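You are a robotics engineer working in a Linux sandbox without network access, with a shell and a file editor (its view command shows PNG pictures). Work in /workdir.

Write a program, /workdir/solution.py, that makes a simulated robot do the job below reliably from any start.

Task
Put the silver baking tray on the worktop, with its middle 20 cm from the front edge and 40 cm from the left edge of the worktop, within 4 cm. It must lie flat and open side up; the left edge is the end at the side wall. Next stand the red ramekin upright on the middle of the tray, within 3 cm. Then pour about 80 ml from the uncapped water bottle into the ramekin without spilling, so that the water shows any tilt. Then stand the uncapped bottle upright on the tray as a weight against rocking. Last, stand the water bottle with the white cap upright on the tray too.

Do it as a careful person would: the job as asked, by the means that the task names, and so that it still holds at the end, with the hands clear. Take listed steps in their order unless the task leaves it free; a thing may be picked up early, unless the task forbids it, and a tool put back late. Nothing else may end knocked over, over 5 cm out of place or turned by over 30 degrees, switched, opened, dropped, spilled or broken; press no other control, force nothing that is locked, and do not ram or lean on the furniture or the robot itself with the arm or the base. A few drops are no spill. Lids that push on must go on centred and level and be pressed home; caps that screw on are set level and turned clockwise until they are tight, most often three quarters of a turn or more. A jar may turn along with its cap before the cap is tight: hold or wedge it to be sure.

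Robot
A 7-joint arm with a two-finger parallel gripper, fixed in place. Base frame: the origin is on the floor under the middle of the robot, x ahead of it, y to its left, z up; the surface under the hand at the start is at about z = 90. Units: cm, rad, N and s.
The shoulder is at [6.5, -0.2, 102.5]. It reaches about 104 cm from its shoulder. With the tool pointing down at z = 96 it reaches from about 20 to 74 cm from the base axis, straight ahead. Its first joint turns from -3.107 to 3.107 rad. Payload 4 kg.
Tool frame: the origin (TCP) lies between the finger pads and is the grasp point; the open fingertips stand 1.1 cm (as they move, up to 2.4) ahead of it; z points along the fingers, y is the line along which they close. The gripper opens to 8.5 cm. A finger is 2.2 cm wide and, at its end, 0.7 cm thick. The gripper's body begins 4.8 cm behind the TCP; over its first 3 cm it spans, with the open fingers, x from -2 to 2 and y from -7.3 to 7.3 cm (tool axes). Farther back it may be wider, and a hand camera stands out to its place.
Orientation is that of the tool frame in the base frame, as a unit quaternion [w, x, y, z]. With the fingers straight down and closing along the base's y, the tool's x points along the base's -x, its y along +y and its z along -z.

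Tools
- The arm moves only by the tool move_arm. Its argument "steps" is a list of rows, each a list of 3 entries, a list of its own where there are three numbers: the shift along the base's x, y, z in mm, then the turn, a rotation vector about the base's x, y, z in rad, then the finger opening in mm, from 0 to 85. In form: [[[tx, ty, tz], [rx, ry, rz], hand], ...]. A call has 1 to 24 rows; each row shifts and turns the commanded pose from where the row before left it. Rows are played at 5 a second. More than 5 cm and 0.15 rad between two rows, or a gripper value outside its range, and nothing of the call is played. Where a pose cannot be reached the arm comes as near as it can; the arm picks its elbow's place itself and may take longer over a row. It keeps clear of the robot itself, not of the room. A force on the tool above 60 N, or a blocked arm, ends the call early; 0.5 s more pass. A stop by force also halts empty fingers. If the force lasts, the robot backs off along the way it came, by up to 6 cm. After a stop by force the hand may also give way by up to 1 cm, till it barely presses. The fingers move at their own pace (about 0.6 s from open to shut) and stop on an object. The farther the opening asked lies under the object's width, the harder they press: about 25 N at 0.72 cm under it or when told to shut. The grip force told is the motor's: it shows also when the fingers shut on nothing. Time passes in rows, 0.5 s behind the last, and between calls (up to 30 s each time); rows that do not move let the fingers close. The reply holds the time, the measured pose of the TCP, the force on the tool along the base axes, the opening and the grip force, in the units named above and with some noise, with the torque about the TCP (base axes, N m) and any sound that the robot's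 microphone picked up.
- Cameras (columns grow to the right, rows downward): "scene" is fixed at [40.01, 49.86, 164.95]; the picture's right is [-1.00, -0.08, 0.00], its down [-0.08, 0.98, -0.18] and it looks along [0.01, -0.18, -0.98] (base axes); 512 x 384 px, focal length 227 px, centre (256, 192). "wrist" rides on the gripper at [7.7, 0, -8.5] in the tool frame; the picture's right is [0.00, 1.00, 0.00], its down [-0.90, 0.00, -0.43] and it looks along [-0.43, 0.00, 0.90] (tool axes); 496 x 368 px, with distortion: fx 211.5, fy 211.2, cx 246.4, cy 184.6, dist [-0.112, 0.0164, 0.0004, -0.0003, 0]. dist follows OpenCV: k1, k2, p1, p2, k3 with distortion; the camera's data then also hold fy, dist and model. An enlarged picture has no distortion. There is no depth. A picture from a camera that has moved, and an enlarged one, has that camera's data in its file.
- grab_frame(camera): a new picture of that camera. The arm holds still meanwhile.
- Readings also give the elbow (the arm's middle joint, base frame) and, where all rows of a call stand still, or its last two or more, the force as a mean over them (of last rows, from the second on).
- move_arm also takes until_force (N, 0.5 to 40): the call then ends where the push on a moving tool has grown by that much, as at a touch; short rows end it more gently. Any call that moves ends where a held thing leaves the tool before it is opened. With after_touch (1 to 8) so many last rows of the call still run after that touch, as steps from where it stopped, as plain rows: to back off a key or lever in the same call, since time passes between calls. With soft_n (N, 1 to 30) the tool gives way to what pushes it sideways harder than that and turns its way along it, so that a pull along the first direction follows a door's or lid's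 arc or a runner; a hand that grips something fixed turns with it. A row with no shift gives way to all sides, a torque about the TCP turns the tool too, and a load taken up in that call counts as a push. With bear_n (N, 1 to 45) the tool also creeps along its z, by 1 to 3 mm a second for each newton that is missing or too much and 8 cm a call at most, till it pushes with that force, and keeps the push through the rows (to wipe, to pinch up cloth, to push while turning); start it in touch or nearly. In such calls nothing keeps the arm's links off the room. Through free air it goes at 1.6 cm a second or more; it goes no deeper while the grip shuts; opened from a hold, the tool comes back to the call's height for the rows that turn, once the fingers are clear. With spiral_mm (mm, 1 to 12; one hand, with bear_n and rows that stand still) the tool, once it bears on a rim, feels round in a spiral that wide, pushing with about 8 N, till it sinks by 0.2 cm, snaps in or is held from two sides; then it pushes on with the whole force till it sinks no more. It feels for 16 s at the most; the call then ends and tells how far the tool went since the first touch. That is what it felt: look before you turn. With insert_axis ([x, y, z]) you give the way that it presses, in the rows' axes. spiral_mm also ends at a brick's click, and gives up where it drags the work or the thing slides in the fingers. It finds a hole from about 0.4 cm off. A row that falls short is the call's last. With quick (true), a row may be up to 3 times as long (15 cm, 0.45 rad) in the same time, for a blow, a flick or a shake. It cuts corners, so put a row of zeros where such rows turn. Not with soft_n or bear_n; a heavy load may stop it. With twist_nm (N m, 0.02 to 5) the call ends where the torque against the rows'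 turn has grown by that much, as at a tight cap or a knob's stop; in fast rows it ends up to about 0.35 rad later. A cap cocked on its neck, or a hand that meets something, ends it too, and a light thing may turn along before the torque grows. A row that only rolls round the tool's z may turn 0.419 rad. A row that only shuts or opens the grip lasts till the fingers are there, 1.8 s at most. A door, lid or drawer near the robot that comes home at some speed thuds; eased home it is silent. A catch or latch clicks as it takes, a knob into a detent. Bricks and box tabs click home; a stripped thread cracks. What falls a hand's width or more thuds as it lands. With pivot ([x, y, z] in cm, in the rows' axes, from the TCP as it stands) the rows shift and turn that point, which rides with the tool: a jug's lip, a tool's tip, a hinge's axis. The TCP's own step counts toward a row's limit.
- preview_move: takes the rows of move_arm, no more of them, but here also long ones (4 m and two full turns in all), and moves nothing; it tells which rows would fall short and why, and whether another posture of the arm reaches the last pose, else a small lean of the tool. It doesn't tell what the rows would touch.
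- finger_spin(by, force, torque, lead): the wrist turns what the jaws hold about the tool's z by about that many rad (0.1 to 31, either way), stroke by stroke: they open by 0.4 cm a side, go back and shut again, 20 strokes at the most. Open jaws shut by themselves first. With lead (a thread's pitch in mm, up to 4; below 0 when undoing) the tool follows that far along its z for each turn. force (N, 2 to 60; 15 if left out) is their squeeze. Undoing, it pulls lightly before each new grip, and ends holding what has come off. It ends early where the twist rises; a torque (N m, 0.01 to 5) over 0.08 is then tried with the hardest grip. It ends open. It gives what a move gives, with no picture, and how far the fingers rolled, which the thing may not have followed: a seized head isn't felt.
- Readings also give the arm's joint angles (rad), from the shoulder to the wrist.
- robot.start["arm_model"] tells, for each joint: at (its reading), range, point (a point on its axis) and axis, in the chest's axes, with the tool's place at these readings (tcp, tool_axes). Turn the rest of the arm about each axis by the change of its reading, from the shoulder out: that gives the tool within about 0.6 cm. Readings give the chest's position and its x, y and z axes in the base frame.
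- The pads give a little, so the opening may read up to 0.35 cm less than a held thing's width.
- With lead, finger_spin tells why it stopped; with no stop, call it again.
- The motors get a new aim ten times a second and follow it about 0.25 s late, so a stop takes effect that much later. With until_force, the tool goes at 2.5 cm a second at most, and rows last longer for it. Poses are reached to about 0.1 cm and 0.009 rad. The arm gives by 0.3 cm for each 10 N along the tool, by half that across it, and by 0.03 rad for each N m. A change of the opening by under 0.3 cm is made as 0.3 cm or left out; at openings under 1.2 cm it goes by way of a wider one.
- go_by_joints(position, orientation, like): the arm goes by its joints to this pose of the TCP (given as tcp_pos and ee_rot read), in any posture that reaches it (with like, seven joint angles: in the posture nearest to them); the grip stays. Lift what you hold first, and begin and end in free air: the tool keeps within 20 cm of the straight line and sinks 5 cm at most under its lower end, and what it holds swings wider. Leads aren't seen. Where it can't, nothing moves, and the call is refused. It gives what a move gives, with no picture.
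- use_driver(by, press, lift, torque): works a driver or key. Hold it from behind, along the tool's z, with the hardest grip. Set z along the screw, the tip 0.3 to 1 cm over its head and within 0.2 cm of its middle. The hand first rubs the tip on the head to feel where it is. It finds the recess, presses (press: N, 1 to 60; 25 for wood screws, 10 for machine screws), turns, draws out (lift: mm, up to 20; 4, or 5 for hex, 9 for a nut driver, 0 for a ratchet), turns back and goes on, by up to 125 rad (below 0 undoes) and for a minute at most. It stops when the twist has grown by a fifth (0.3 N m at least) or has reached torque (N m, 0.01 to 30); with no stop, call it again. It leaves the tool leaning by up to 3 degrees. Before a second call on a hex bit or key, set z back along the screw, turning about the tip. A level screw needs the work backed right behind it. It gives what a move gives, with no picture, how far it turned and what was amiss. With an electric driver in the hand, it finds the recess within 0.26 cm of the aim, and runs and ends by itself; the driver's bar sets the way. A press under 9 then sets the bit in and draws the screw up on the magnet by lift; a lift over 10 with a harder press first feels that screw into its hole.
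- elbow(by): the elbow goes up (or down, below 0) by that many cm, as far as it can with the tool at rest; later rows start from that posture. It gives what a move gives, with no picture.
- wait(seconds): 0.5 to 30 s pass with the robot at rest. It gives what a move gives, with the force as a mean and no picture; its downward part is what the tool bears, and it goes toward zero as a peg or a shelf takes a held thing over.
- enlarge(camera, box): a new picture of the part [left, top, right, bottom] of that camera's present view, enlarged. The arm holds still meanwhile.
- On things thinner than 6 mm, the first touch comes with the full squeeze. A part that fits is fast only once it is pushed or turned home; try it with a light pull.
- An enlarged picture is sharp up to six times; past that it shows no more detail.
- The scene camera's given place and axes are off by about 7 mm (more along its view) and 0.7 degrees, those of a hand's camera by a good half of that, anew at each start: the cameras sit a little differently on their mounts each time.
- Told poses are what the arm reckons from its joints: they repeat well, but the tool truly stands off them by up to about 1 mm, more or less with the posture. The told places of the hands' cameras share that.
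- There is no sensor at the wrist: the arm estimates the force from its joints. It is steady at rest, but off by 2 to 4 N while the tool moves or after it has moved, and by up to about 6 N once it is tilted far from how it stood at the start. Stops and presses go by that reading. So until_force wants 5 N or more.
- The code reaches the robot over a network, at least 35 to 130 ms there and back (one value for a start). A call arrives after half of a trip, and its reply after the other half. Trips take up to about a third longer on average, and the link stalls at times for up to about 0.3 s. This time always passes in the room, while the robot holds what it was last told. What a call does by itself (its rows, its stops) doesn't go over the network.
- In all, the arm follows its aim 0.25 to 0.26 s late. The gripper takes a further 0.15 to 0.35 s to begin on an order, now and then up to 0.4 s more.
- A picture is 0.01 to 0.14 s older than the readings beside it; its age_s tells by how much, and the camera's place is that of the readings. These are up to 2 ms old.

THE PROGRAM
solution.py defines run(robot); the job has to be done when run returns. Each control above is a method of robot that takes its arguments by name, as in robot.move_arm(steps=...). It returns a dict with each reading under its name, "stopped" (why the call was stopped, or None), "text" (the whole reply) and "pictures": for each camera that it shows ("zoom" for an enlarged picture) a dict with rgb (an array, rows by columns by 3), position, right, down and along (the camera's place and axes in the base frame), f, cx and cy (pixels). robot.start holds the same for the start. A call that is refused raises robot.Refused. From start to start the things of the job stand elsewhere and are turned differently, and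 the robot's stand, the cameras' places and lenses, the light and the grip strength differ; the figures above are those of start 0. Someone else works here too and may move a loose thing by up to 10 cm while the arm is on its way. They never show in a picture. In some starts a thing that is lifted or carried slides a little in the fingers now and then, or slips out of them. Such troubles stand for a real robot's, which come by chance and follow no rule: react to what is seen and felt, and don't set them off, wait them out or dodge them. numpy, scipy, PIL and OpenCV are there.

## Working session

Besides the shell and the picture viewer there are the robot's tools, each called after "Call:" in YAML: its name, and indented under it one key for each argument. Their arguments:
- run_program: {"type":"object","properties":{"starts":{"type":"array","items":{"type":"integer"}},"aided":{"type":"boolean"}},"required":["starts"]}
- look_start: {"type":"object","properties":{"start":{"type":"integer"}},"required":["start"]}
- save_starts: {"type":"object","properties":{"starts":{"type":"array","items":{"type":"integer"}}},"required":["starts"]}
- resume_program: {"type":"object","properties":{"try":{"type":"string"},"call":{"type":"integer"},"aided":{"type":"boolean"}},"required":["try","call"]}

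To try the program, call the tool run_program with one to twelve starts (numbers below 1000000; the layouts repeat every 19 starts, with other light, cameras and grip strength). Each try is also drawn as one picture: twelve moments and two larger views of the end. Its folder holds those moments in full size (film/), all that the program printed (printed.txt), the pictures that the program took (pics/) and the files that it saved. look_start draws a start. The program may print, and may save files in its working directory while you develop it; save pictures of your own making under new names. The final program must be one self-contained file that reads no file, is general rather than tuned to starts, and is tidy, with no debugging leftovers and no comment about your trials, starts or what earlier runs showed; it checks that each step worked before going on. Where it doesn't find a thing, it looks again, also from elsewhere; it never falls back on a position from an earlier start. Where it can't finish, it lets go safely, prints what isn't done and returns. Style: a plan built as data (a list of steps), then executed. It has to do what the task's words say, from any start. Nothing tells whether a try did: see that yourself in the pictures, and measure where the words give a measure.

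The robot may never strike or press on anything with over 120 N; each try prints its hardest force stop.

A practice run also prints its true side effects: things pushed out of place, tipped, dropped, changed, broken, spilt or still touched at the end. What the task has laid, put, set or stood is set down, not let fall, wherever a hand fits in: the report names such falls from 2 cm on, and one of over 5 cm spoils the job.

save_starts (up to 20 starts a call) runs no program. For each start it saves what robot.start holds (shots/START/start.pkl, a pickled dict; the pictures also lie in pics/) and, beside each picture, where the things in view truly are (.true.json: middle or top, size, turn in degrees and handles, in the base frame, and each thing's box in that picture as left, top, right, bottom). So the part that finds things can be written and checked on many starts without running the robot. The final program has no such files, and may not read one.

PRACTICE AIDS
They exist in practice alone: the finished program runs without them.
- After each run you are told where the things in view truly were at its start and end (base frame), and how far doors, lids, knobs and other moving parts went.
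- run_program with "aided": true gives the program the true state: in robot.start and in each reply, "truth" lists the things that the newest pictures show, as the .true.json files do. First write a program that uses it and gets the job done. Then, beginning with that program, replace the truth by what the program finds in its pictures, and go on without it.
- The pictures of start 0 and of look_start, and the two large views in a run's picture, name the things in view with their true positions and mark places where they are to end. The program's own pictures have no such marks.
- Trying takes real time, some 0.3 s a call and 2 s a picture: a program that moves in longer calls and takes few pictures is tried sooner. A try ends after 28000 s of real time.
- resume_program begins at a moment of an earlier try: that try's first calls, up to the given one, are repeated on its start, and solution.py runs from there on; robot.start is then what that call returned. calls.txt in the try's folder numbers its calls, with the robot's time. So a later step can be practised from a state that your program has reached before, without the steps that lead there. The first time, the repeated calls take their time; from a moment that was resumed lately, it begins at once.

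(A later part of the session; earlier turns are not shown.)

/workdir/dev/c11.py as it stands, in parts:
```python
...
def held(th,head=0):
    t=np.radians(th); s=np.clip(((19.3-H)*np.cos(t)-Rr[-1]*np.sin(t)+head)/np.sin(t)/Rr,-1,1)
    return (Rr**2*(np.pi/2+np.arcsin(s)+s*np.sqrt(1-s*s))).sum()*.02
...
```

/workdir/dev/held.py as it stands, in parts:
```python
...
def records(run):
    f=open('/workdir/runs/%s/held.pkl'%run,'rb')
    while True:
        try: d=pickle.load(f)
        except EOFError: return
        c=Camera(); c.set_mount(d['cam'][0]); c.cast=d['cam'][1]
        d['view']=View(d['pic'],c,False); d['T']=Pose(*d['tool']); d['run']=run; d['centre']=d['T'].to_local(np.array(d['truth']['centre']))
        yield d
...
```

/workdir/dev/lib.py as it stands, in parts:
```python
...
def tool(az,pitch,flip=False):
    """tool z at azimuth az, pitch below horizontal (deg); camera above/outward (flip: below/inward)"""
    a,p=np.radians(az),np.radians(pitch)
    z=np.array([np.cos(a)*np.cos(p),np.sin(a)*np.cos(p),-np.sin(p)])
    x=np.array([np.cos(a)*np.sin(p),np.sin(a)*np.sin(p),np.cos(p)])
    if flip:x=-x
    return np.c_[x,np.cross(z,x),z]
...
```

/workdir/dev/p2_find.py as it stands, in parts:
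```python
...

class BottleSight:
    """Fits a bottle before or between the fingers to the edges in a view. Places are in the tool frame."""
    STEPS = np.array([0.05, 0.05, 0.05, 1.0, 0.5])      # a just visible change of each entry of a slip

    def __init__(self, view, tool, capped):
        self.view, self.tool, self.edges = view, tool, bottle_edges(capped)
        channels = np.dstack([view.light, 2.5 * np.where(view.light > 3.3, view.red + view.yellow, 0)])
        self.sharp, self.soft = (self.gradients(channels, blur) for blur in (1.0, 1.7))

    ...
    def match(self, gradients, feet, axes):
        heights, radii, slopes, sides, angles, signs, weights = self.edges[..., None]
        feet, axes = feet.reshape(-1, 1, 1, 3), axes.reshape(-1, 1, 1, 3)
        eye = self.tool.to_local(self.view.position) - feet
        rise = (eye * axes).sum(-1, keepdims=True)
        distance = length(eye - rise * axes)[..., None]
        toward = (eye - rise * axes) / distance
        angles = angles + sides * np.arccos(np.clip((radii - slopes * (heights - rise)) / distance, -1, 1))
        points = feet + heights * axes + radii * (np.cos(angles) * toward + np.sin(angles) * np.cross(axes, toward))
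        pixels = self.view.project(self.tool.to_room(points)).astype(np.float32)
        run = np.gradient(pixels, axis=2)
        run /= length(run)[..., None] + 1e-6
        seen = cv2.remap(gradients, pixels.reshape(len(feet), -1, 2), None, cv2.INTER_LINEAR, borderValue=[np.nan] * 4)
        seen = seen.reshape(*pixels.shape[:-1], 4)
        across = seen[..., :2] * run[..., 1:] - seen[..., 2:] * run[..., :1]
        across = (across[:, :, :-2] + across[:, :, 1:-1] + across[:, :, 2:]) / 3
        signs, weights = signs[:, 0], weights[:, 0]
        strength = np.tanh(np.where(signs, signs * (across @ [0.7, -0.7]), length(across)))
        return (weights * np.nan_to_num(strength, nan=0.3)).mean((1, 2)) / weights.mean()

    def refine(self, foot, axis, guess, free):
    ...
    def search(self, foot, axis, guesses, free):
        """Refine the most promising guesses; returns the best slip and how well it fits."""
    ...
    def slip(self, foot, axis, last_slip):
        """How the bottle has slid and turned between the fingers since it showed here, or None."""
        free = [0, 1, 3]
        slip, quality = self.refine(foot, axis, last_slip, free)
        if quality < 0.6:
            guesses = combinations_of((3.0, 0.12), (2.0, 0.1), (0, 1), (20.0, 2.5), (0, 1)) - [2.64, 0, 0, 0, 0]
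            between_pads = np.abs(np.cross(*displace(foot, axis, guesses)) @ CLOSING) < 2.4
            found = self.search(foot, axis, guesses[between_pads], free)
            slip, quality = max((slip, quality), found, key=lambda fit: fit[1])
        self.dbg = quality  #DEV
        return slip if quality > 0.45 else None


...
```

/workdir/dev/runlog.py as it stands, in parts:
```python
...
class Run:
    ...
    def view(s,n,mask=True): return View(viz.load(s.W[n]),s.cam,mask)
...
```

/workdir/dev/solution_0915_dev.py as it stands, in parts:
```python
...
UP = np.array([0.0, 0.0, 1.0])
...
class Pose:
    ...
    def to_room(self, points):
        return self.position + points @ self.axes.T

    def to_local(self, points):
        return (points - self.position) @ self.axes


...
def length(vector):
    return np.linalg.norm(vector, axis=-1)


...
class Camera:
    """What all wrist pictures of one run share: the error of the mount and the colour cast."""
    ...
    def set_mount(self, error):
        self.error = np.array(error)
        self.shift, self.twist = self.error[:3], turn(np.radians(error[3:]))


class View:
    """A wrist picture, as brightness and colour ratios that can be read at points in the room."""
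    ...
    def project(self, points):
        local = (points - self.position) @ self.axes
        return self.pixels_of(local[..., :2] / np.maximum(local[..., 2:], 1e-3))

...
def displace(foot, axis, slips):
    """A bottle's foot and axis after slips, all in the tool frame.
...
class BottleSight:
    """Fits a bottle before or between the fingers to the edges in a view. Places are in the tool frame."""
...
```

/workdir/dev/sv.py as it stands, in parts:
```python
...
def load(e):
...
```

```bash
cd /workdir && cat dev/h1.py; cat dev/held.py; grep -l "lost" runs/0[2-4]*/log.txt | xargs grep -H "lost" | cut -c1-150 | tail -30; sed -n 1,209p dev/p1_base.py
```

```text
import sys,glob,pickle,warnings; sys.path.insert(0,'/workdir/dev'); warnings.simplefilter('ignore')
from p4_job import *
np.set_printoptions(precision=2,suppress=True,linewidth=200)
from multiprocessing import Pool
def items():
  for d in sorted(glob.glob('/workdir/runs/02[89]*')+glob.glob('/workdir/runs/0[3-9]*')):
    try: f=open(d+'/held.pkl','rb')
    except: continue
    try:
        while 1:
            h=pickle.load(f)
            if h['first']: first=h; continue
            if np.abs(h['slip'][[0,1,3]]/[1.2,.8,6]).max()>1 or abs(Pose(*h['tool']).to_local(np.array(h['truth']['centre']))-h['foot']-9.65*displace(*h['seen'],h['slip'])[1]).max()>.8: yield d[-14:],h,first
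    except EOFError: pass
def one(a):
    tag,h,first=a; cam=Camera(); cam.set_mount(h['cam'][0]); cam.cast=h['cam'][1]; tool=Pose(*h['tool']); s=BottleSight(View(h['pic'],cam,False),tool,h['name']=='capped')
    got=[]; ref=s.refine
    def spy(*a): r=ref(*a); got.append(r); return r
    s.refine=spy; s.slip(*h['seen'],np.zeros(5)); slip,q=max(got,key=lambda r:r[1])
    rival=max([r[1] for r in got if np.abs((r[0]-slip)[[0,1,3]]/[.8,.8,6]).max()>1],default=0)
    foot,ax=displace(first['foot'],UP@first['tool'][1],slip); e=tool.to_local(np.array(h['truth']['centre']))-foot-9.65*ax
    return '%s:%d %s q %.2f rival %.2f slip %s err %.2f tilt %d est %.0f'%(tag,h['n'],h['name'],q,rival,slip[[0,1,3]],length(e),h['truth']['tilt'],np.degrees(np.arccos((tool.axes@ax)[2])))
if __name__=='__main__': print('\n'.join(Pool(2).map(one,list(items()))))
import pickle,glob,sys
sys.path.insert(0,'/workdir/dev')
from p4_job import *
np.set_printoptions(precision=2,suppress=True,linewidth=200,floatmode='fixed',sign=' ')
def records(run):
    f=open('/workdir/runs/%s/held.pkl'%run,'rb')
    while True:
        try: d=pickle.load(f)
        except EOFError: return
        c=Camera(); c.set_mount(d['cam'][0]); c.cast=d['cam'][1]
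        d['view']=View(d['pic'],c,False); d['T']=Pose(*d['tool']); d['run']=run; d['centre']=d['T'].to_local(np.array(d['truth']['centre']))
        yield d
def grips(runs):
    out=[]
    for r in runs:
        for d in records(r):
            if d['first']: out.append([])
            out[-1].append(d)
    return out
RUNS=[p.split('/')[-2] for p in sorted(glob.glob('/workdir/runs/*/held.pkl')) if '023_' not in p]
runs/039_start208/log.txt:  137  73 ! lost 0.43
runs/039_start208/log.txt:  140  75 ! lost 0.43
runs/040_start214/log.txt:  200 134 ! lost 0.42
runs/040_start214/log.txt:  203 136 ! lost 0.41
"""Set up a baking tray with a ramekin of water and two bottles on the worktop.

Lengths are in cm, angles in degrees unless a name says otherwise, places in the base frame.
"""
from dataclasses import dataclass, field
from itertools import combinations

import cv2
import numpy as np
from scipy import ndimage, optimize
from scipy.spatial.transform import Rotation

UP = np.array([0.0, 0.0, 1.0])
CLOSING = np.array([0.0, 1.0, 0.0])     # in the tool frame
from devlog import LOG, FINAL, SPY, HELD  #DEV

# The job
TRAY_FROM_LEFT, TRAY_FROM_FRONT = 40.0, 20.0
WATER_ML = 80.0

# The things
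RAMEKIN, UNCAPPED, CAPPED = "ramekin", "uncapped bottle", "capped bottle"
WORKTOP = 90.0
TRAY_LENGTH, TRAY_WIDTH, TRAY_HEIGHT, TRAY_FLOOR = 39.0, 27.0, 1.8, 0.4
RAMEKIN_RADIUS, RAMEKIN_HEIGHT, RAMEKIN_BORE = 4.5, 4.6, 3.83
BOTTLE_RADIUS, BOTTLE_HEIGHT, BOTTLE_WALL = 3.15, 19.3, 0.1
BOTTLE_PROFILE = np.array([(0.0, 2.6), (0.8, 3.08), (13.8, 3.08), (14.6, 2.88), (15.4, 2.63), (16.2, 2.27),
                           (17.0, 1.81), (17.7, 1.32), (18.1, 1.25), (19.3, 1.25)])     # (height, radius)

# The robot
UPPER_ARM, FOREARM, WRIST_TO_TOOL = 42.0, 31.4, 31.0
REACH = 88.0                        # from the base axis, with the hand level
MAST_FOOT, MAST_HEAD = np.array([-4.0, 16.0, 0.0]), np.array([1.0, 15.0, 156.0])
ROWS_A_SECOND, ROWS_A_CALL = 5, 24
OPEN, HALF_OPEN = 85.0, 40.0        # mm

# How things are handled
SAFE_HEIGHT = WORKTOP + 27.0        # the empty hand crosses above the bottles
LIFT = 4.0                          # enough to clear the tray's rim
BOTTLE_GRIP_HEIGHT, BOTTLE_GRIP_PITCH = 9.0, 15.0
BOTTLE_GRIP_FORCE = 18.0            # N; a full squeeze would crush the thin plastic
TRIES = 6


class Trouble(Exception):
    """A step did not go as planned."""


class HoldLost(Trouble):
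    """It is not known how the load sits in the fingers."""


class Blocked(Trouble):
    """There is no room for a move; by names the thing that is most in the way, if there is one."""

    def __init__(self, message, by):
        super().__init__(message)
        self.by = by


# ---------------------------------------------------------------- geometry

@dataclass
class Pose:
    position: np.ndarray
    axes: np.ndarray

    def moved(self, shift):
        return Pose(self.position + shift, self.axes)

    def to_room(self, points):
        return self.position + points @ self.axes.T

    def to_local(self, points):
        return (points - self.position) @ self.axes


def heading(azimuth):
    """Level unit vectors at these azimuths."""
    a = np.radians(azimuth)
    return np.stack([np.cos(a), np.sin(a), np.zeros_like(a)], -1)


def azimuth_of(vector):
    return float(np.degrees(np.arctan2(vector[1], vector[0])))


def flat(vector):
    return np.asarray(vector, float) * [1, 1, 0]


def length(vector):
    return np.linalg.norm(vector, axis=-1)


def turn(rotation_vector):
    return Rotation.from_rotvec(rotation_vector).as_matrix()


def turn_between(start, end):
    return Rotation.from_matrix(end @ start.T).as_rotvec()


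def tool_axes(azimuth, pitch):
    """Fingers toward this azimuth, pitched below level, closing level, camera on top."""
    ahead, p = heading(azimuth), np.radians(pitch)
    z = ahead * np.cos(p) - UP * np.sin(p)
    x = ahead * np.sin(p) + UP * np.cos(p)
    return np.column_stack([x, np.cross(z, x), z])


def grid(centre, reach, step):
    """A level square of points round centre, indexed [x, y]."""
    ticks = np.arange(-reach, reach + step / 2, step)
    x, y = np.meshgrid(ticks, ticks, indexing="ij")
    return centre + np.stack([x, y, np.zeros_like(x)], -1)


def combinations_of(*spans):
    """All rows of values that lie within (reach, step) of zero."""
    ticks = [np.arange(-reach, reach + step / 2, step) for reach, step in spans]
    return np.stack(np.meshgrid(*ticks, indexing="ij"), -1).reshape(-1, len(spans))


def climb(score, start, steps):
    """The nearest maximum of score, and its value."""
    simplex = np.vstack([start, start + np.diag(steps)])
    best = optimize.minimize(lambda x: -score(x), start, method="Nelder-Mead",
                             options=dict(initial_simplex=simplex, xatol=0.01, fatol=1e-4))
    return best.x, -best.fun


def seen_mean(values, axis=-1, least=0.3):
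    """Mean of the values that were in sight; NaN where too few of them were."""
    seen = np.isfinite(values)
    mean = np.where(seen, values, 0).sum(axis) / np.maximum(seen.sum(axis), 1)
    return np.where(seen.mean(axis) >= least, mean, np.nan)


# ---------------------------------------------------------------- pictures

# What the open hand hides from the wrist camera: the right half, as x/z and y/z of its rays.
HAND_OUTLINE = np.array([(0.0, 0.56), (0.42, 0.56), (0.25, 0.38), (0.27, 0.08), (0.52, 0.08),
                         (0.82, 0.28), (1.7, 0.6), (1.7, 1.6), (0.0, 1.6)])


class Camera:
    """What all wrist pictures of one run share: the error of the mount and the colour cast."""

    def __init__(self):
        self.set_mount(np.zeros(6))
        self.cast = np.zeros(2, np.float32)

    def set_mount(self, error):
        self.error = np.array(error)
        self.shift, self.twist = self.error[:3], turn(np.radians(error[3:]))


class View:
    """A wrist picture, as brightness and colour ratios that can be read at points in the room."""

    def __init__(self, picture, camera, mask_hand=True):
        self.camera = camera
        self.told = Pose(np.array(picture["position"], float),
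                         np.column_stack([picture["right"], picture["down"], picture["along"]]))
        self.focal = np.array([picture["f"], picture.get("fy", picture["f"])])
        self.centre = np.array([picture["cx"], picture["cy"]]) - 0.5
        self.radial = picture.get("dist", (0, 0))[:2]
        logs = np.log(picture["rgb"].astype(np.float32) + 4)
        if mask_hand:
            for side in (1, -1):
                outline = self.pixels_of(ndimage.zoom(HAND_OUTLINE * [side, 1], (6, 1), order=1))
                cv2.fillPoly(logs, [outline.astype(np.int32)], (np.nan,) * 3)
        self.light = logs.mean(2)
        self.ratios = -np.diff(logs, axis=2)

    @property
    def position(self):
        return self.told.to_room(self.camera.shift)

    @property
    def axes(self):
        return self.told.axes @ self.camera.twist

    @property
    def red(self):
        """Red against green; 0 for grey."""
        return self.ratios[..., 0] - self.camera.cast[0]

    @property
    def yellow(self):
        """Green against blue; 0 for grey."""
        return self.ratios[..., 1] - self.camera.cast[1]

    def pixels_of(self, slopes):
        r2 = np.minimum((slopes ** 2).sum(-1, keepdims=True), 4.0)
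        return self.centre + self.focal * slopes * (1 + self.radial[0] * r2 + self.radial[1] * r2 ** 2)

    def project(self, points):
        local = (points - self.position) @ self.axes
        return self.pixels_of(local[..., :2] / np.maximum(local[..., 2:], 1e-3))

    def sample(self, image, points):
        """The image's values at these points of the room; NaN where they are out of sight."""
        return read_pixels(image, self.project(points))


def read_pixels(image, pixels):
    return ndimage.map_coordinates(image, np.moveaxis(pixels, -1, 0)[::-1], order=1, cval=np.nan)
```

```bash
cd /workdir && time python3 dev/h1.py; grep -n "HELD(self, sight)" dev/p4_job.py
```

```text
ns/029_start59:170 capped q 0.52 rival 0.20 slip [-2.67  0.06 -0.15] err 0.46 tilt 0 est 1
ns/029_start59:172 capped q 0.55 rival 0.36 slip [-2.68  0.06  0.  ] err 0.50 tilt 0 est 1
ns/030_start58:61 uncapped q 0.64 rival 0.52 slip [-3.47  0.24 -0.28] err 0.17 tilt 0 est nan
ns/030_start58:63 uncapped q 0.66 rival 0.42 slip [-3.47  0.24 -0.25] err 0.27 tilt 0 est nan
ns/030_start68:133 uncapped q 0.62 rival 0.43 slip [-0.82  0.76  6.65] err 0.03 tilt 3 est 3
ns/030_start68:135 uncapped q 0.63 rival 0.45 slip [-0.8   0.77  6.74] err 0.08 tilt 0 est nan
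ns/030_start68:137 uncapped q 0.63 rival 0.43 slip [-0.81  0.77  6.69] err 0.05 tilt 0 est 1
s/039_start208:69 uncapped q 0.48 rival 0.40 slip [-3.79  1.22 11.59] err 0.43 tilt 9 est 11
s/039_start208:71 uncapped q 0.45 rival 0.41 slip [-3.83  1.21 11.6 ] err 0.41 tilt 2 est nan
s/039_start208:73 uncapped q 0.43 rival 0.41 slip [-3.99  0.97 12.83] err 0.72 tilt 2 est 1
s/039_start208:75 uncapped q 0.43 rival 0.41 slip [-3.7   0.96 15.45] err 1.03 tilt 2 est 4
s/040_start214:130 uncapped q 0.47 rival 0.44 slip [-1.06  1.82 14.28] err 0.32 tilt 15 est 11
s/040_start214:132 uncapped q 0.45 rival 0.39 slip [-1.06  1.83 14.61] err 0.32 tilt 4 est 1
s/040_start214:134 uncapped q 0.42 rival 0.39 slip [ -0.92   1.36 -21.91] err 2.61 tilt 3 est 37
s/040_start214:136 uncapped q 0.41 rival 0.40 slip [ -1.1    1.47 -19.09] err 2.49 tilt 3 est 34
ns/040_start72:159 capped q 0.50 rival 0.38 slip [-1.36  0.76  5.62] err 0.16 tilt 3 est 2
ns/040_start72:161 capped q 0.57 rival 0.39 slip [-1.37  0.76  5.49] err 0.10 tilt 1 est 0
481:            LOG('! lost %.2f' % sight.dbg); HELD(self, sight)  #DEV
485:        HELD(self, sight)  #DEV
real	0m18.747s
user	0m30.928s
sys	0m4.232s
```

```bash
cd /workdir && cat > dev/o1.py <<'EOF'
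import sys,warnings; sys.path.insert(0,'/workdir/dev'); warnings.simplefilter('ignore')
from held import *
def curves(s,feet,axes):
    heights, radii, slopes, sides, angles, signs, weights = s.edges[..., None]
    feet, axes = feet.reshape(-1, 1, 1, 3), axes.reshape(-1, 1, 1, 3)
    eye = s.tool.to_local(s.view.position) - feet
    rise = (eye * axes).sum(-1, keepdims=True)
    distance = length(eye - rise * axes)[..., None]
    toward = (eye - rise * axes) / distance
    c=(radii - slopes * (heights - rise)) / distance
    angles = angles + sides * np.arccos(np.clip(c, -1, 1))
    points = feet + heights * axes + radii * (np.cos(angles) * toward + np.sin(angles) * np.cross(axes, toward))
    pixels = s.view.project(s.tool.to_room(points)).astype(np.float32)
    run = np.gradient(pixels, axis=2); run /= length(run)[..., None] + 1e-6
    seen = cv2.remap(s.sharp, pixels.reshape(len(feet), -1, 2), None, cv2.INTER_LINEAR, borderValue=[np.nan] * 4).reshape(*pixels.shape[:-1], 4)
    across = seen[..., :2] * run[..., 1:] - seen[..., 2:] * run[..., :1]
    across = (across[:, :, :-2] + across[:, :, 1:-1] + across[:, :, 2:]) / 3
    signs = signs[:, 0]
    st = np.tanh(np.where(signs, signs * (across @ [0.7, -0.7]), length(across)))
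    return pixels[0],np.nan_to_num(st,nan=.3)[0].mean(1),float(rise.ravel()[0]),float(distance.ravel()[0])
if __name__=='__main__':
    ims=[]
    for a in sys.argv[1:]:
        r,cs=a.split(':'); cs=[int(c) for c in cs.split(',')]
        for d in records(r):
            if d['n'] not in cs: continue
            s=BottleSight(d['view'],d['T'],d['name']=='capped')
            px,st,ri,di=curves(s,*displace(*d['seen'],d['slip']))
            print(r,d['n'],d['slip'],'eye h %.1f d %.1f'%(ri,di),'\n ',st)
            im=cv2.resize(d['pic']['rgb'][:,130:370,::-1].copy(),None,fx=2.6,fy=2.6,interpolation=cv2.INTER_CUBIC)
            for i,c in enumerate(px):
                for p in c: cv2.circle(im,(int((p[0]-130+.5)*2.6),int((p[1]+.5)*2.6)),2,(0,255,0) if st[i]>.45 else (0,0,255),-1)
            ims.append(im)
    cv2.imwrite('/tmp/a.png',np.hstack(ims))
EOF
python3 dev/o1.py 040_start214:130,134 039_start208:71
```

```text
040_start214 130 [-1.06  1.82  0.00 14.28  0.00] eye h 20.8 d 3.3 
  [ 0.98  0.98  0.88  0.88  0.65  0.56 -0.86  0.87  0.79 -0.28  0.47  0.55  0.17  0.61]
040_start214 134 [-1.06  1.83  0.00 14.61  0.00] eye h 20.9 d 3.2 
  [ 0.76  0.90  0.82  0.90  0.44  0.48 -0.24  0.26  0.03 -0.55  0.62  0.58  0.24  0.53]
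039_start208 71 [-3.85  1.20  0.00 11.47  0.00] eye h 23.2 d 3.5 
  [ 0.47  0.92  0.71  0.59  0.61  0.61 -0.28  0.34  0.19  0.84  0.60  0.43  0.81  0.60]
```

View /tmp/a.png

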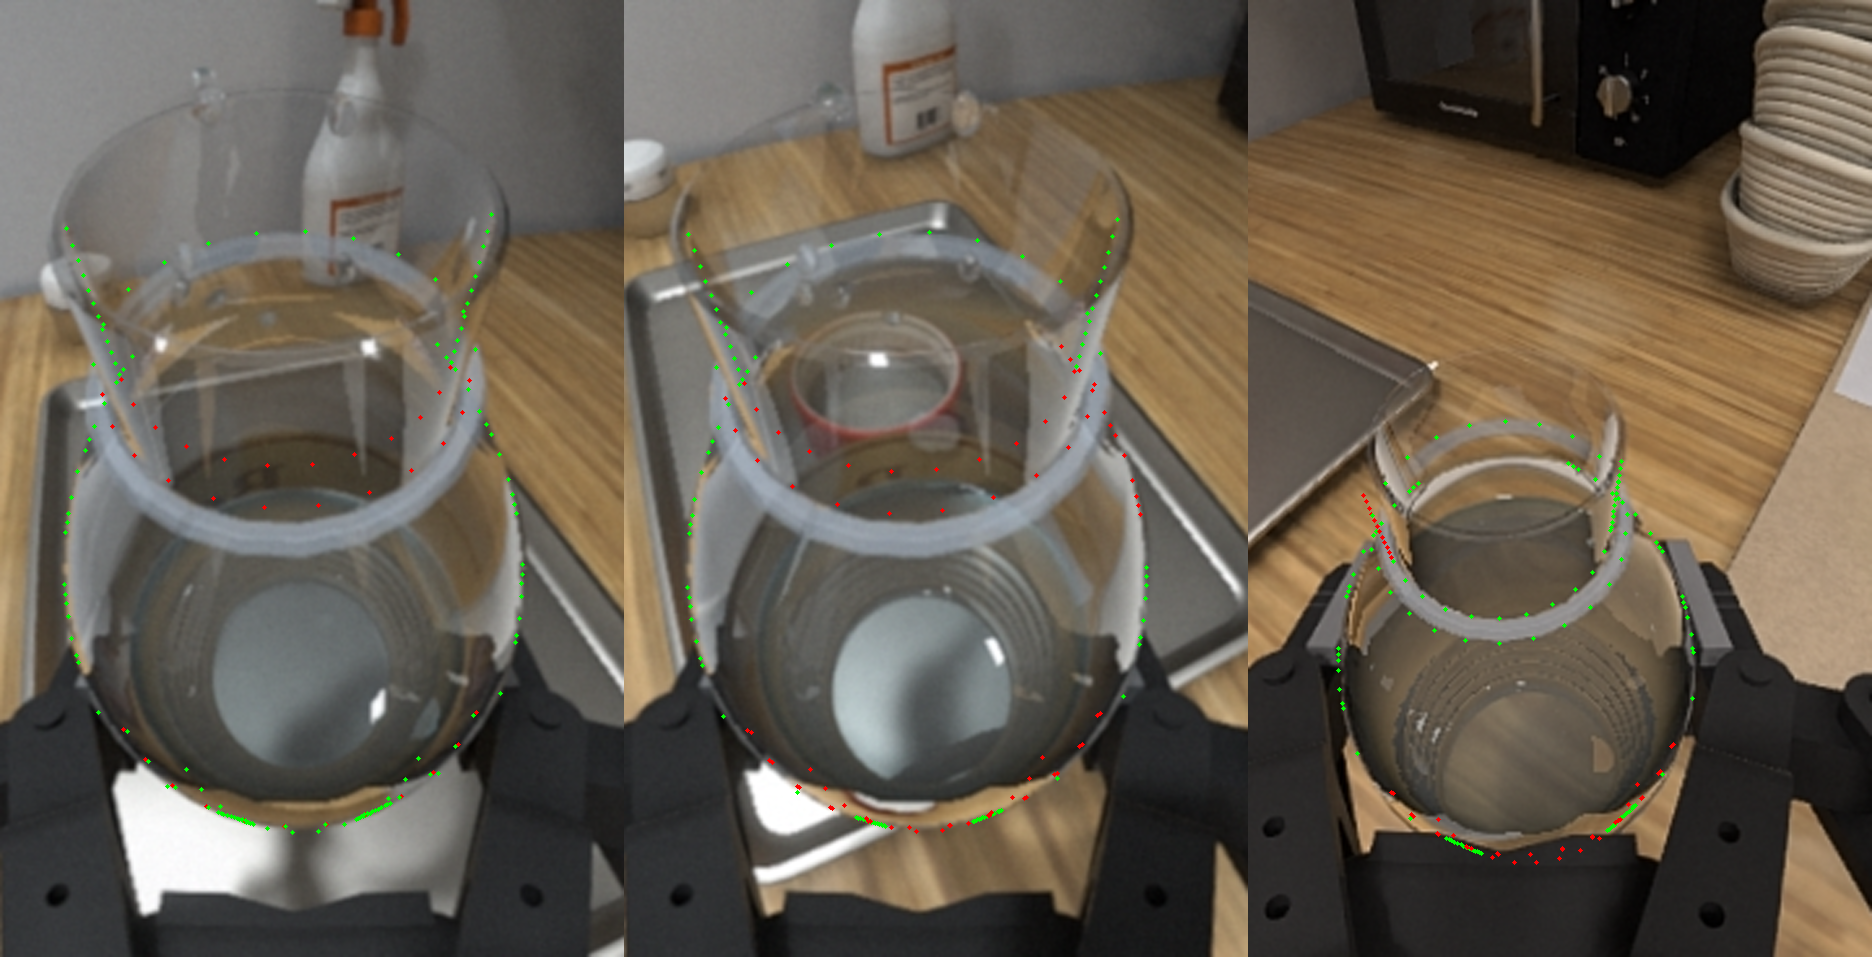

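```bash
cd /workdir && cp dev/p2_find.py /tmp/p2_before.py && cp dev/p4_job.py /tmp/p4_before.py && python3 - <<'EOF'
p='/workdir/dev/p2_find.py'; s=open(p).read()
old='''        return (weights * np.nan_to_num(strength, nan=0.3)).mean((1, 2)) / weights.mean()
'''
new='''        shown = np.where(heights < 13, 8 * (distance - radii) / np.abs(rise - heights) - 0.5, 1)    # not edge-on
        return 0.3 + (weights * np.clip(shown[:, :, 1:-1, 0], 0, 1) * np.nan_to_num(strength - 0.3)).mean((1, 2)) / weights.mean()
'''
assert old in s; open(p,'w').write(s.replace(old,new))
EOF
time python3 dev/h1.py
```

```text
ns/029_start59:170 capped q 0.52 rival 0.39 slip [-2.67  0.06 -0.15] err 0.46 tilt 0 est 1
ns/029_start59:172 capped q 0.55 rival 0.42 slip [-2.69  0.07  0.53] err 0.53 tilt 0 est 1
ns/030_start58:61 uncapped q 0.64 rival 0.52 slip [-3.47  0.24 -0.28] err 0.17 tilt 0 est nan
ns/030_start58:63 uncapped q 0.66 rival 0.42 slip [-3.47  0.24 -0.25] err 0.27 tilt 0 est nan
ns/030_start68:133 uncapped q 0.60 rival 0.43 slip [-0.82  0.76  6.56] err 0.04 tilt 3 est 3
ns/030_start68:135 uncapped q 0.61 rival 0.45 slip [-0.81  0.77  6.66] err 0.07 tilt 0 est nan
ns/030_start68:137 uncapped q 0.61 rival 0.43 slip [-0.82  0.76  6.63] err 0.05 tilt 0 est 1
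s/039_start208:69 uncapped q 0.50 rival 0.48 slip [-3.92  0.35 20.74] err 1.96 tilt 9 est 21
s/039_start208:71 uncapped q 0.50 rival 0.49 slip [-3.92  0.38 20.55] err 1.88 tilt 2 est 9
s/039_start208:73 uncapped q 0.49 rival 0.49 slip [-3.91  0.33 21.13] err 1.98 tilt 2 est 10
s/039_start208:75 uncapped q 0.50 rival 0.49 slip [-3.93  0.31 21.29] err 2.06 tilt 2 est 10
s/040_start214:130 uncapped q 0.48 rival 0.43 slip [-1.03  1.86 18.05] err 0.07 tilt 15 est 15
s/040_start214:132 uncapped q 0.47 rival 0.41 slip [-1.02  1.87 17.43] err 0.17 tilt 4 est 3
s/040_start214:134 uncapped q 0.48 rival 0.41 slip [-1.02  1.7  20.17] err 0.20 tilt 3 est 5
s/040_start214:136 uncapped q 0.47 rival 0.41 slip [-1.03  1.73 19.72] err 0.20 tilt 3 est 5
ns/040_start72:159 capped q 0.49 rival 0.40 slip [-1.37  0.75  5.56] err 0.16 tilt 3 est 2
ns/040_start72:161 capped q 0.55 rival 0.40 slip [-1.37  0.76  5.48] err 0.10 tilt 1 est 0
real	0m19.595s
user	0m32.594s
sys	0m4.437s
```

```bash
cd /workdir && python3 - <<'EOF'
p='/workdir/dev/p2_find.py'; s=open('/tmp/p2_before.py').read()
old='''        signs, weights = signs[:, 0], weights[:, 0]
        strength = np.tanh(np.where(signs, signs * (across @ [0.7, -0.7]), length(across)))
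        return (weights * np.nan_to_num(strength, nan=0.3)).mean((1, 2)) / weights.mean()
'''
new='''        edge_on = (heights < 13) & (distance - radii < EO * (rise - heights))      # the label, seen from over the mouth
        signs, weights = (np.where(edge_on, seen_so, value)[:, :, 1:-1, 0] for seen_so, value in ((0, signs), (EW, weights)))
        strength = np.tanh(np.where(signs, signs * (across @ [0.7, -0.7]), length(across)))
        return (weights * np.nan_to_num(strength, nan=0.3)).mean((1, 2)) / weights.mean((1, 2))
'''
assert old in s; open(p,'w').write(s.replace(old,new).replace('class BottleSight:','import os; EO=float(os.environ.get("EO",.1)); EW=float(os.environ.get("EW",.5))\nclass BottleSight:'))
EOF
for v in "0.1 0.5" "0.1 0.2" "0.07 0.5" "0.15 0.5"; do set -- $v; echo "EO $1 EW $2"; EO=$1 EW=$2 python3 dev/h1.py | grep -v -E "start58|start68"; done
```

```text
EO 0.1 EW 0.5
ns/029_start59:170 capped q 0.51 rival 0.47 slip [-2.68  0.08  1.39] err 0.56 tilt 0 est 2
ns/029_start59:172 capped q 0.55 rival 0.46 slip [-2.64  0.08  0.2 ] err 0.50 tilt 0 est 1
s/039_start208:69 uncapped q 0.66 rival 0.62 slip [-3.78  1.22 11.69] err 0.44 tilt 9 est 11
s/039_start208:71 uncapped q 0.67 rival 0.56 slip [-3.88  1.11 12.42] err 0.56 tilt 2 est 1
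s/039_start208:73 uncapped q 0.67 rival 0.58 slip [-3.88  1.11 12.38] err 0.57 tilt 2 est 1
s/039_start208:75 uncapped q 0.66 rival 0.56 slip [-3.88  1.11 12.3 ] err 0.60 tilt 2 est 1
s/040_start214:130 uncapped q 0.60 rival 0.55 slip [-1.03  1.87 17.96] err 0.09 tilt 15 est 15
s/040_start214:132 uncapped q 0.58 rival 0.53 slip [-1.03  1.89 17.01] err 0.21 tilt 4 est 3
s/040_start214:134 uncapped q 0.64 rival 0.54 slip [-1.05  1.76 19.19] err 0.08 tilt 3 est 4
s/040_start214:136 uncapped q 0.62 rival 0.53 slip [-1.05  1.78 18.96] err 0.11 tilt 3 est 4
ns/040_start72:159 capped q 0.50 rival 0.49 slip [-1.36  0.76  5.62] err 0.16 tilt 3 est 2
ns/040_start72:161 capped q 0.57 rival 0.51 slip [-1.37  0.76  5.49] err 0.10 tilt 1 est 0
EO 0.1 EW 0.2
ns/029_start59:170 capped q 0.52 rival 0.47 slip [-2.67  0.06 -0.15] err 0.46 tilt 0 est 1
ns/029_start59:172 capped q 0.55 rival 0.49 slip [-2.64  0.08  0.2 ] err 0.50 tilt 0 est 1
s/039_start208:69 uncapped q 0.64 rival 0.61 slip [-3.79  1.22 11.65] err 0.44 tilt 9 est 11
s/039_start208:71 uncapped q 0.67 rival 0.62 slip [-3.89  1.11 12.27] err 0.54 tilt 2 est 0
s/039_start208:73 uncapped q 0.66 rival 0.60 slip [-3.89  1.12 12.15] err 0.54 tilt 2 est 1
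s/039_start208:75 uncapped q 0.66 rival 0.62 slip [-3.88  1.12 12.17] err 0.59 tilt 2 est 1
s/040_start214:130 uncapped q 0.62 rival 0.49 slip [-1.03  1.86 17.94] err 0.08 tilt 15 est 15
s/040_start214:132 uncapped q 0.60 rival 0.49 slip [-1.02  1.87 17.32] err 0.18 tilt 4 est 3
s/040_start214:134 uncapped q 0.63 rival 0.50 slip [-1.03  1.72 19.79] err 0.15 tilt 3 est 5
s/040_start214:136 uncapped q 0.62 rival 0.49 slip [-1.04  1.77 19.2 ] err 0.13 tilt 3 est 4
ns/040_start72:159 capped q 0.50 rival 0.47 slip [-1.36  0.76  5.62] err 0.16 tilt 3 est 2
ns/040_start72:161 capped q 0.57 rival 0.49 slip [-1.37  0.76  5.49] err 0.10 tilt 1 est 0
EO 0.07 EW 0.5
ns/029_start59:170 capped q 0.51 rival 0.47 slip [-2.68  0.08  1.39] err 0.56 tilt 0 est 2
ns/029_start59:172 capped q 0.55 rival 0.46 slip [-2.64  0.08  0.2 ] err 0.50 tilt 0 est 1
s/039_start208:69 uncapped q 0.66 rival 0.62 slip [-3.78  1.22 11.69] err 0.44 tilt 9 est 11
s/039_start208:71 uncapped q 0.67 rival 0.56 slip [-3.88  1.11 12.42] err 0.56 tilt 2 est 1
s/039_start208:73 uncapped q 0.67 rival 0.58 slip [-3.88  1.11 12.38] err 0.57 tilt 2 est 1
s/039_start208:75 uncapped q 0.66 rival 0.56 slip [-3.88  1.11 12.3 ] err 0.60 tilt 2 est 1
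s/040_start214:130 uncapped q 0.60 rival 0.55 slip [-1.03  1.87 17.96] err 0.09 tilt 15 est 15
s/040_start214:132 uncapped q 0.58 rival 0.53 slip [-1.03  1.89 17.01] err 0.21 tilt 4 est 3
s/040_start214:134 uncapped q 0.64 rival 0.54 slip [-1.05  1.76 19.19] err 0.08 tilt 3 est 4
s/040_start214:136 uncapped q 0.62 rival 0.53 slip [-1.05  1.78 18.96] err 0.11 tilt 3 est 4
ns/040_start72:159 capped q 0.50 rival 0.46 slip [-1.36  0.76  5.62] err 0.16 tilt 3 est 2
ns/040_start72:161 capped q 0.57 rival 0.51 slip [-1.37  0.76  5.49] err 0.10 tilt 1 est 0
EO 0.15 EW 0.5
ns/029_start59:170 capped q 0.51 rival 0.47 slip [-2.68  0.08  1.39] err 0.56 tilt 0 est 2
ns/029_start59:172 capped q 0.55 rival 0.46 slip [-2.64  0.08  0.2 ] err 0.50 tilt 0 est 1
s/039_start208:69 uncapped q 0.66 rival 0.62 slip [-3.78  1.22 11.69] err 0.44 tilt 9 est 11
s/039_start208:71 uncapped q 0.67 rival 0.56 slip [-3.88  1.11 12.42] err 0.56 tilt 2 est 1
s/039_start208:73 uncapped q 0.67 rival 0.58 slip [-3.88  1.11 12.38] err 0.57 tilt 2 est 1
s/039_start208:75 uncapped q 0.66 rival 0.56 slip [-3.88  1.11 12.3 ] err 0.60 tilt 2 est 1
s/040_start214:130 uncapped q 0.60 rival 0.55 slip [-1.03  1.87 17.96] err 0.09 tilt 15 est 15
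s/040_start214:132 uncapped q 0.58 rival 0.53 slip [-1.03  1.89 17.01] err 0.21 tilt 4 est 3
s/040_start214:134 uncapped q 0.64 rival 0.54 slip [-1.05  1.76 19.19] err 0.08 tilt 3 est 4
s/040_start214:136 uncapped q 0.62 rival 0.54 slip [-1.05  1.78 18.96] err 0.11 tilt 3 est 4
ns/040_start72:159 capped q 0.54 rival 0.52 slip [-1.27  0.05 15.34] err 1.61 tilt 3 est 12
ns/040_start72:161 capped q 0.55 rival 0.48 slip [-1.37  0.76  5.43] err 0.09 tilt 1 est 0
```

```bash
cd /workdir && python3 dev/o1.py 040_start72:159,161 029_start59:170
```

```text
040_start72 159 [-1.36  0.76  0.00  5.62  0.00] eye h 20.8 d 4.9 
  [ 0.58  0.78  0.91  0.80  0.51  0.82  0.52 -0.14  0.49  0.77  0.22  0.55  0.03  0.85]
040_start72 161 [-1.37  0.76  0.00  5.52  0.00] eye h 20.7 d 4.9 
  [ 0.44  0.77  0.88  0.76  0.70  0.65  0.60  0.16  0.77  0.77  0.26  0.10  0.36  0.90]
029_start59 170 [-2.67  0.06  0.00 -0.15  0.00] eye h 21.4 d 6.4 
  [ 0.34  0.33  0.60  0.78  0.79  0.97  0.63  0.28  0.45  0.86 -0.50  0.96  0.11  0.80]
```

View /tmp/a.png

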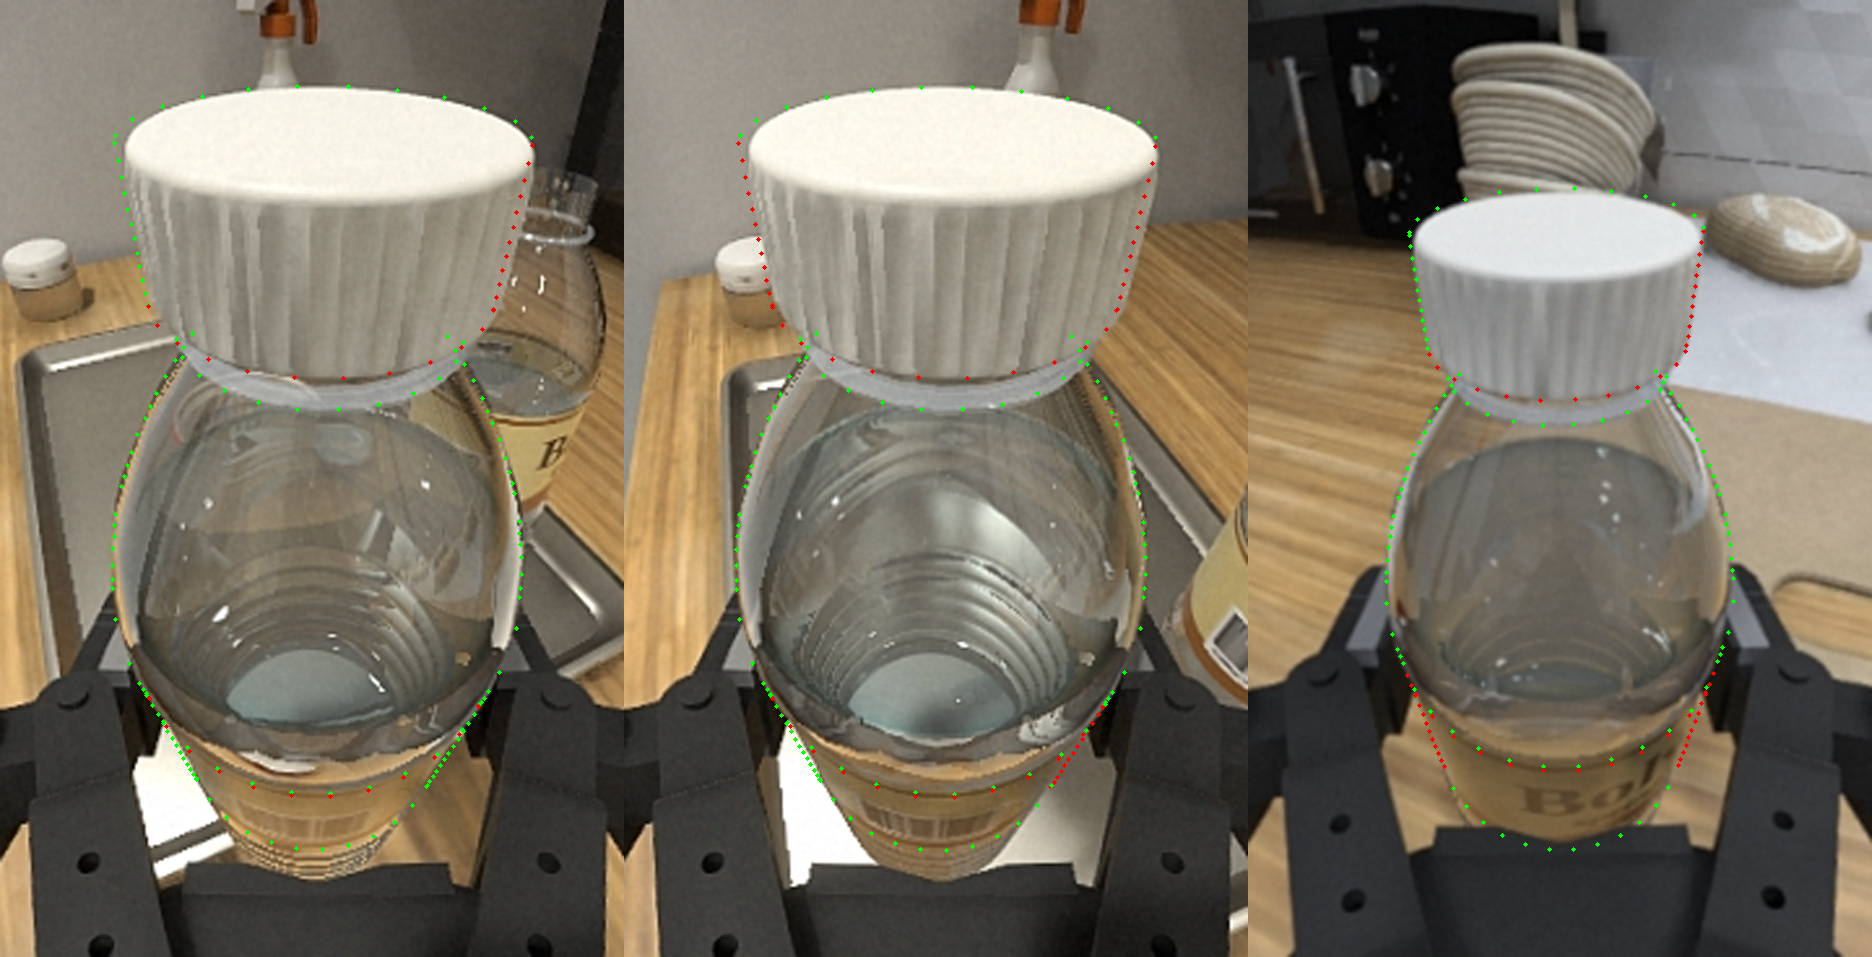

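```bash
cd /workdir && python3 - <<'EOF'
p='/workdir/dev/p2_find.py'; s=open('/tmp/p2_before.py').read()
old='''        signs, weights = signs[:, 0], weights[:, 0]
        strength = np.tanh(np.where(signs, signs * (across @ [0.7, -0.7]), length(across)))
        return (weights * np.nan_to_num(strength, nan=0.3)).mean((1, 2)) / weights.mean()
'''
new='''        signs, weights = signs[:, 0], weights[:, 0]
        strength = np.tanh(np.where(signs, signs * (across @ [0.7, -0.7]), length(across)))
        edge_on = (heights < 13) & (distance - radii < EO * (rise - heights))      # the label, seen from over the mouth
        strength = np.where(edge_on[:, :, 1:-1, 0], EA + EB * np.tanh(length(across)), strength)
        return (weights * np.nan_to_num(strength, nan=0.3)).mean((1, 2)) / weights.mean()
'''
assert old in s; s=s.replace(old,new).replace('class BottleSight:','import os; EO,EA,EB,FR=map(float,os.environ.get("E",".1 .3 .2 0").split())\nclass BottleSight:')
s=s.replace("found = self.search(foot, axis, guesses[between_pads], free)","found = self.search(foot, axis, guesses[between_pads], [[0,1,3],[0,1,2,3],[0,1,2,3,4]][int(FR)])")
open(p,'w').write(s)
EOF
cat > dev/h9.py <<'EOF'
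import sys,glob,pickle,warnings; sys.path.insert(0,'/workdir/dev'); warnings.simplefilter('ignore')
from p4_job import *
np.set_printoptions(precision=2,suppress=True,linewidth=200)
from multiprocessing import Pool
def items(every):
  k=0
  for d in sorted(glob.glob('/workdir/runs/02[89]*')+glob.glob('/workdir/runs/0[3-9]*')):
    try: f=open(d+'/held.pkl','rb')
    except: continue
    try:
        first=None
        while 1:
            h=pickle.load(f)
            if h['first']: first=h; continue
            if first is None: continue
            k+=1; big=np.abs(h['slip'][[0,1,3]]/[1.2,.8,6]).max()>1
            if big or (every and k%every==0): yield d[-14:],h,first,big
    except EOFError: pass
def one(a):
    tag,h,first,big=a; cam=Camera(); cam.set_mount(h['cam'][0]); cam.cast=h['cam'][1]; tool=Pose(*h['tool']); s=BottleSight(View(h['pic'],cam,False),tool,h['name']=='capped')
    got=[]; ref=s.refine
    def spy(*a):
        r=ref(*a) if got else (np.full(5,9.),0); got.append(r); return r
    s.refine=spy; s.slip(*h['seen'],np.zeros(5)); slip,q=max(got,key=lambda r:r[1])
    rival=max([r[1] for r in got if np.abs((r[0]-slip)[[0,1,3]]/[.8,.8,6]).max()>1],default=0)
    foot,ax=displace(first['foot'],UP@first['tool'][1],slip); e=tool.to_local(np.array(h['truth']['centre']))-foot-9.65*ax
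    return big,q,rival,length(e),'%s:%d %s q %.2f rival %.2f slip %s err %.2f tilt %d est %.0f'%(tag,h['n'],h['name'],q,rival,slip,length(e),h['truth']['tilt'],np.degrees(np.arccos(min(1,(tool.axes@ax)[2]))))
if __name__=='__main__':
    R=Pool(2).map(one,list(items(int(sys.argv[1]))))
    for r in R:
        if (r[0] and len(sys.argv)>2) or r[3]>.7 or r[1]-r[2]<.05: print(r[4])
    for b in (1,0):
        A=np.array([r[1:4] for r in R if r[0]==b])
        if len(A): print('big' if b else 'normal',len(A),'q min/med',A[:,0].min().round(2),np.median(A[:,0]).round(2),'rival med/max',np.median(A[:,1]).round(2),A[:,1].max().round(2),'margin min/med',(A[:,0]-A[:,1]).min().round(2),np.median(A[:,0]-A[:,1]).round(2),'err med/max',np.median(A[:,2]).round(2),A[:,2].max().round(2))
EOF
for v in ".1 .3 .2 0" ".1 .3 .2 2" ".1 .3 .2 1" ".1 .2 .3 2" ".1 .15 .4 2"  ".1 .3 .12 2"; do echo "E $v"; E="$v" python3 dev/h9.py 0; done
```

```text
E .1 .3 .2 0
s/039_start208:69 uncapped q 0.54 rival 0.53 slip [-3.79  1.22  0.   11.66  0.  ] err 0.44 tilt 9 est 11
s/039_start208:71 uncapped q 0.56 rival 0.51 slip [-3.88  1.11  0.   12.34  0.  ] err 0.55 tilt 2 est 1
s/039_start208:75 uncapped q 0.55 rival 0.52 slip [-3.88  1.12  0.   12.31  0.  ] err 0.60 tilt 2 est 1
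big 17 q min/med 0.5 0.55 rival med/max 0.46 0.53 margin min/med 0.02 0.07 err med/max 0.17 0.6
E .1 .3 .2 2
s/039_start208:69 uncapped q 0.59 rival 0.54 slip [-3.82  1.21  0.11 11.35  0.69] err 0.47 tilt 9 est 11
s/039_start208:71 uncapped q 0.59 rival 0.54 slip [-3.93  1.08  0.03 12.03 -0.59] err 0.55 tilt 2 est 1
s/039_start208:73 uncapped q 0.59 rival 0.52 slip [-3.85  0.95 -0.1  14.4  -2.53] err 0.89 tilt 2 est 4
s/039_start208:75 uncapped q 0.58 rival 0.55 slip [-3.91  1.1   0.04 12.12 -0.64] err 0.60 tilt 2 est 1
big 17 q min/med 0.53 0.59 rival med/max 0.48 0.55 margin min/med 0.03 0.09 err med/max 0.18 0.89
E .1 .3 .2 1
s/039_start208:69 uncapped q 0.58 rival 0.54 slip [-3.84  1.19  0.11 11.41  0.  ] err 0.46 tilt 9 est 11
s/039_start208:71 uncapped q 0.58 rival 0.53 slip [-3.92  1.08  0.04 12.19  0.  ] err 0.57 tilt 2 est 0
s/039_start208:73 uncapped q 0.58 rival 0.53 slip [-3.85  1.18  0.1  11.6   0.  ] err 0.49 tilt 2 est 0
s/039_start208:75 uncapped q 0.58 rival 0.54 slip [-3.84  1.18  0.09 11.79  0.  ] err 0.55 tilt 2 est 0
big 17 q min/med 0.52 0.58 rival med/max 0.47 0.54 margin min/med 0.04 0.08 err med/max 0.15 0.57
E .1 .2 .3 2
s/039_start208:73 uncapped q 0.58 rival 0.49 slip [-3.84  0.95 -0.09 14.42 -2.46] err 0.89 tilt 2 est 4
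s/040_start214:132 uncapped q 0.50 rival 0.45 slip [-1.03  1.89 -0.01 16.92  0.04] err 0.21 tilt 4 est 3
s/040_start214:136 uncapped q 0.51 rival 0.46 slip [-1.07  1.69  0.05 19.87  0.55] err 0.25 tilt 3 est 5
big 17 q min/med 0.5 0.57 rival med/max 0.46 0.52 margin min/med 0.05 0.11 err med/max 0.21 0.89
E .1 .15 .4 2
s/040_start214:130 uncapped q 0.52 rival 0.49 slip [-1.03  1.88 -0.01 17.94 -0.42] err 0.12 tilt 15 est 15
s/040_start214:132 uncapped q 0.51 rival 0.47 slip [-1.04  1.89 -0.01 16.87  0.07] err 0.22 tilt 4 est 3
s/040_start214:136 uncapped q 0.52 rival 0.48 slip [-1.09  1.69  0.04 19.73  0.53] err 0.23 tilt 3 est 5
big 17 q min/med 0.51 0.58 rival med/max 0.48 0.52 margin min/med 0.04 0.12 err med/max 0.22 0.58
E .1 .3 .12 2
s/039_start208:69 uncapped q 0.56 rival 0.54 slip [-3.8   1.23  0.11 11.47  0.61] err 0.47 tilt 9 est 11
s/039_start208:71 uncapped q 0.56 rival 0.53 slip [-3.93  1.08  0.04 12.01 -0.52] err 0.55 tilt 2 est 0
s/039_start208:73 uncapped q 0.56 rival 0.53 slip [-3.9   1.1   0.02 12.15 -0.92] err 0.55 tilt 2 est 2
s/039_start208:75 uncapped q 0.56 rival 0.54 slip [-3.91  1.1   0.03 12.13 -0.69] err 0.60 tilt 2 est 1
big 17 q min/med 0.5 0.56 rival med/max 0.46 0.54 margin min/med 0.02 0.1 err med/max 0.18 0.6
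```

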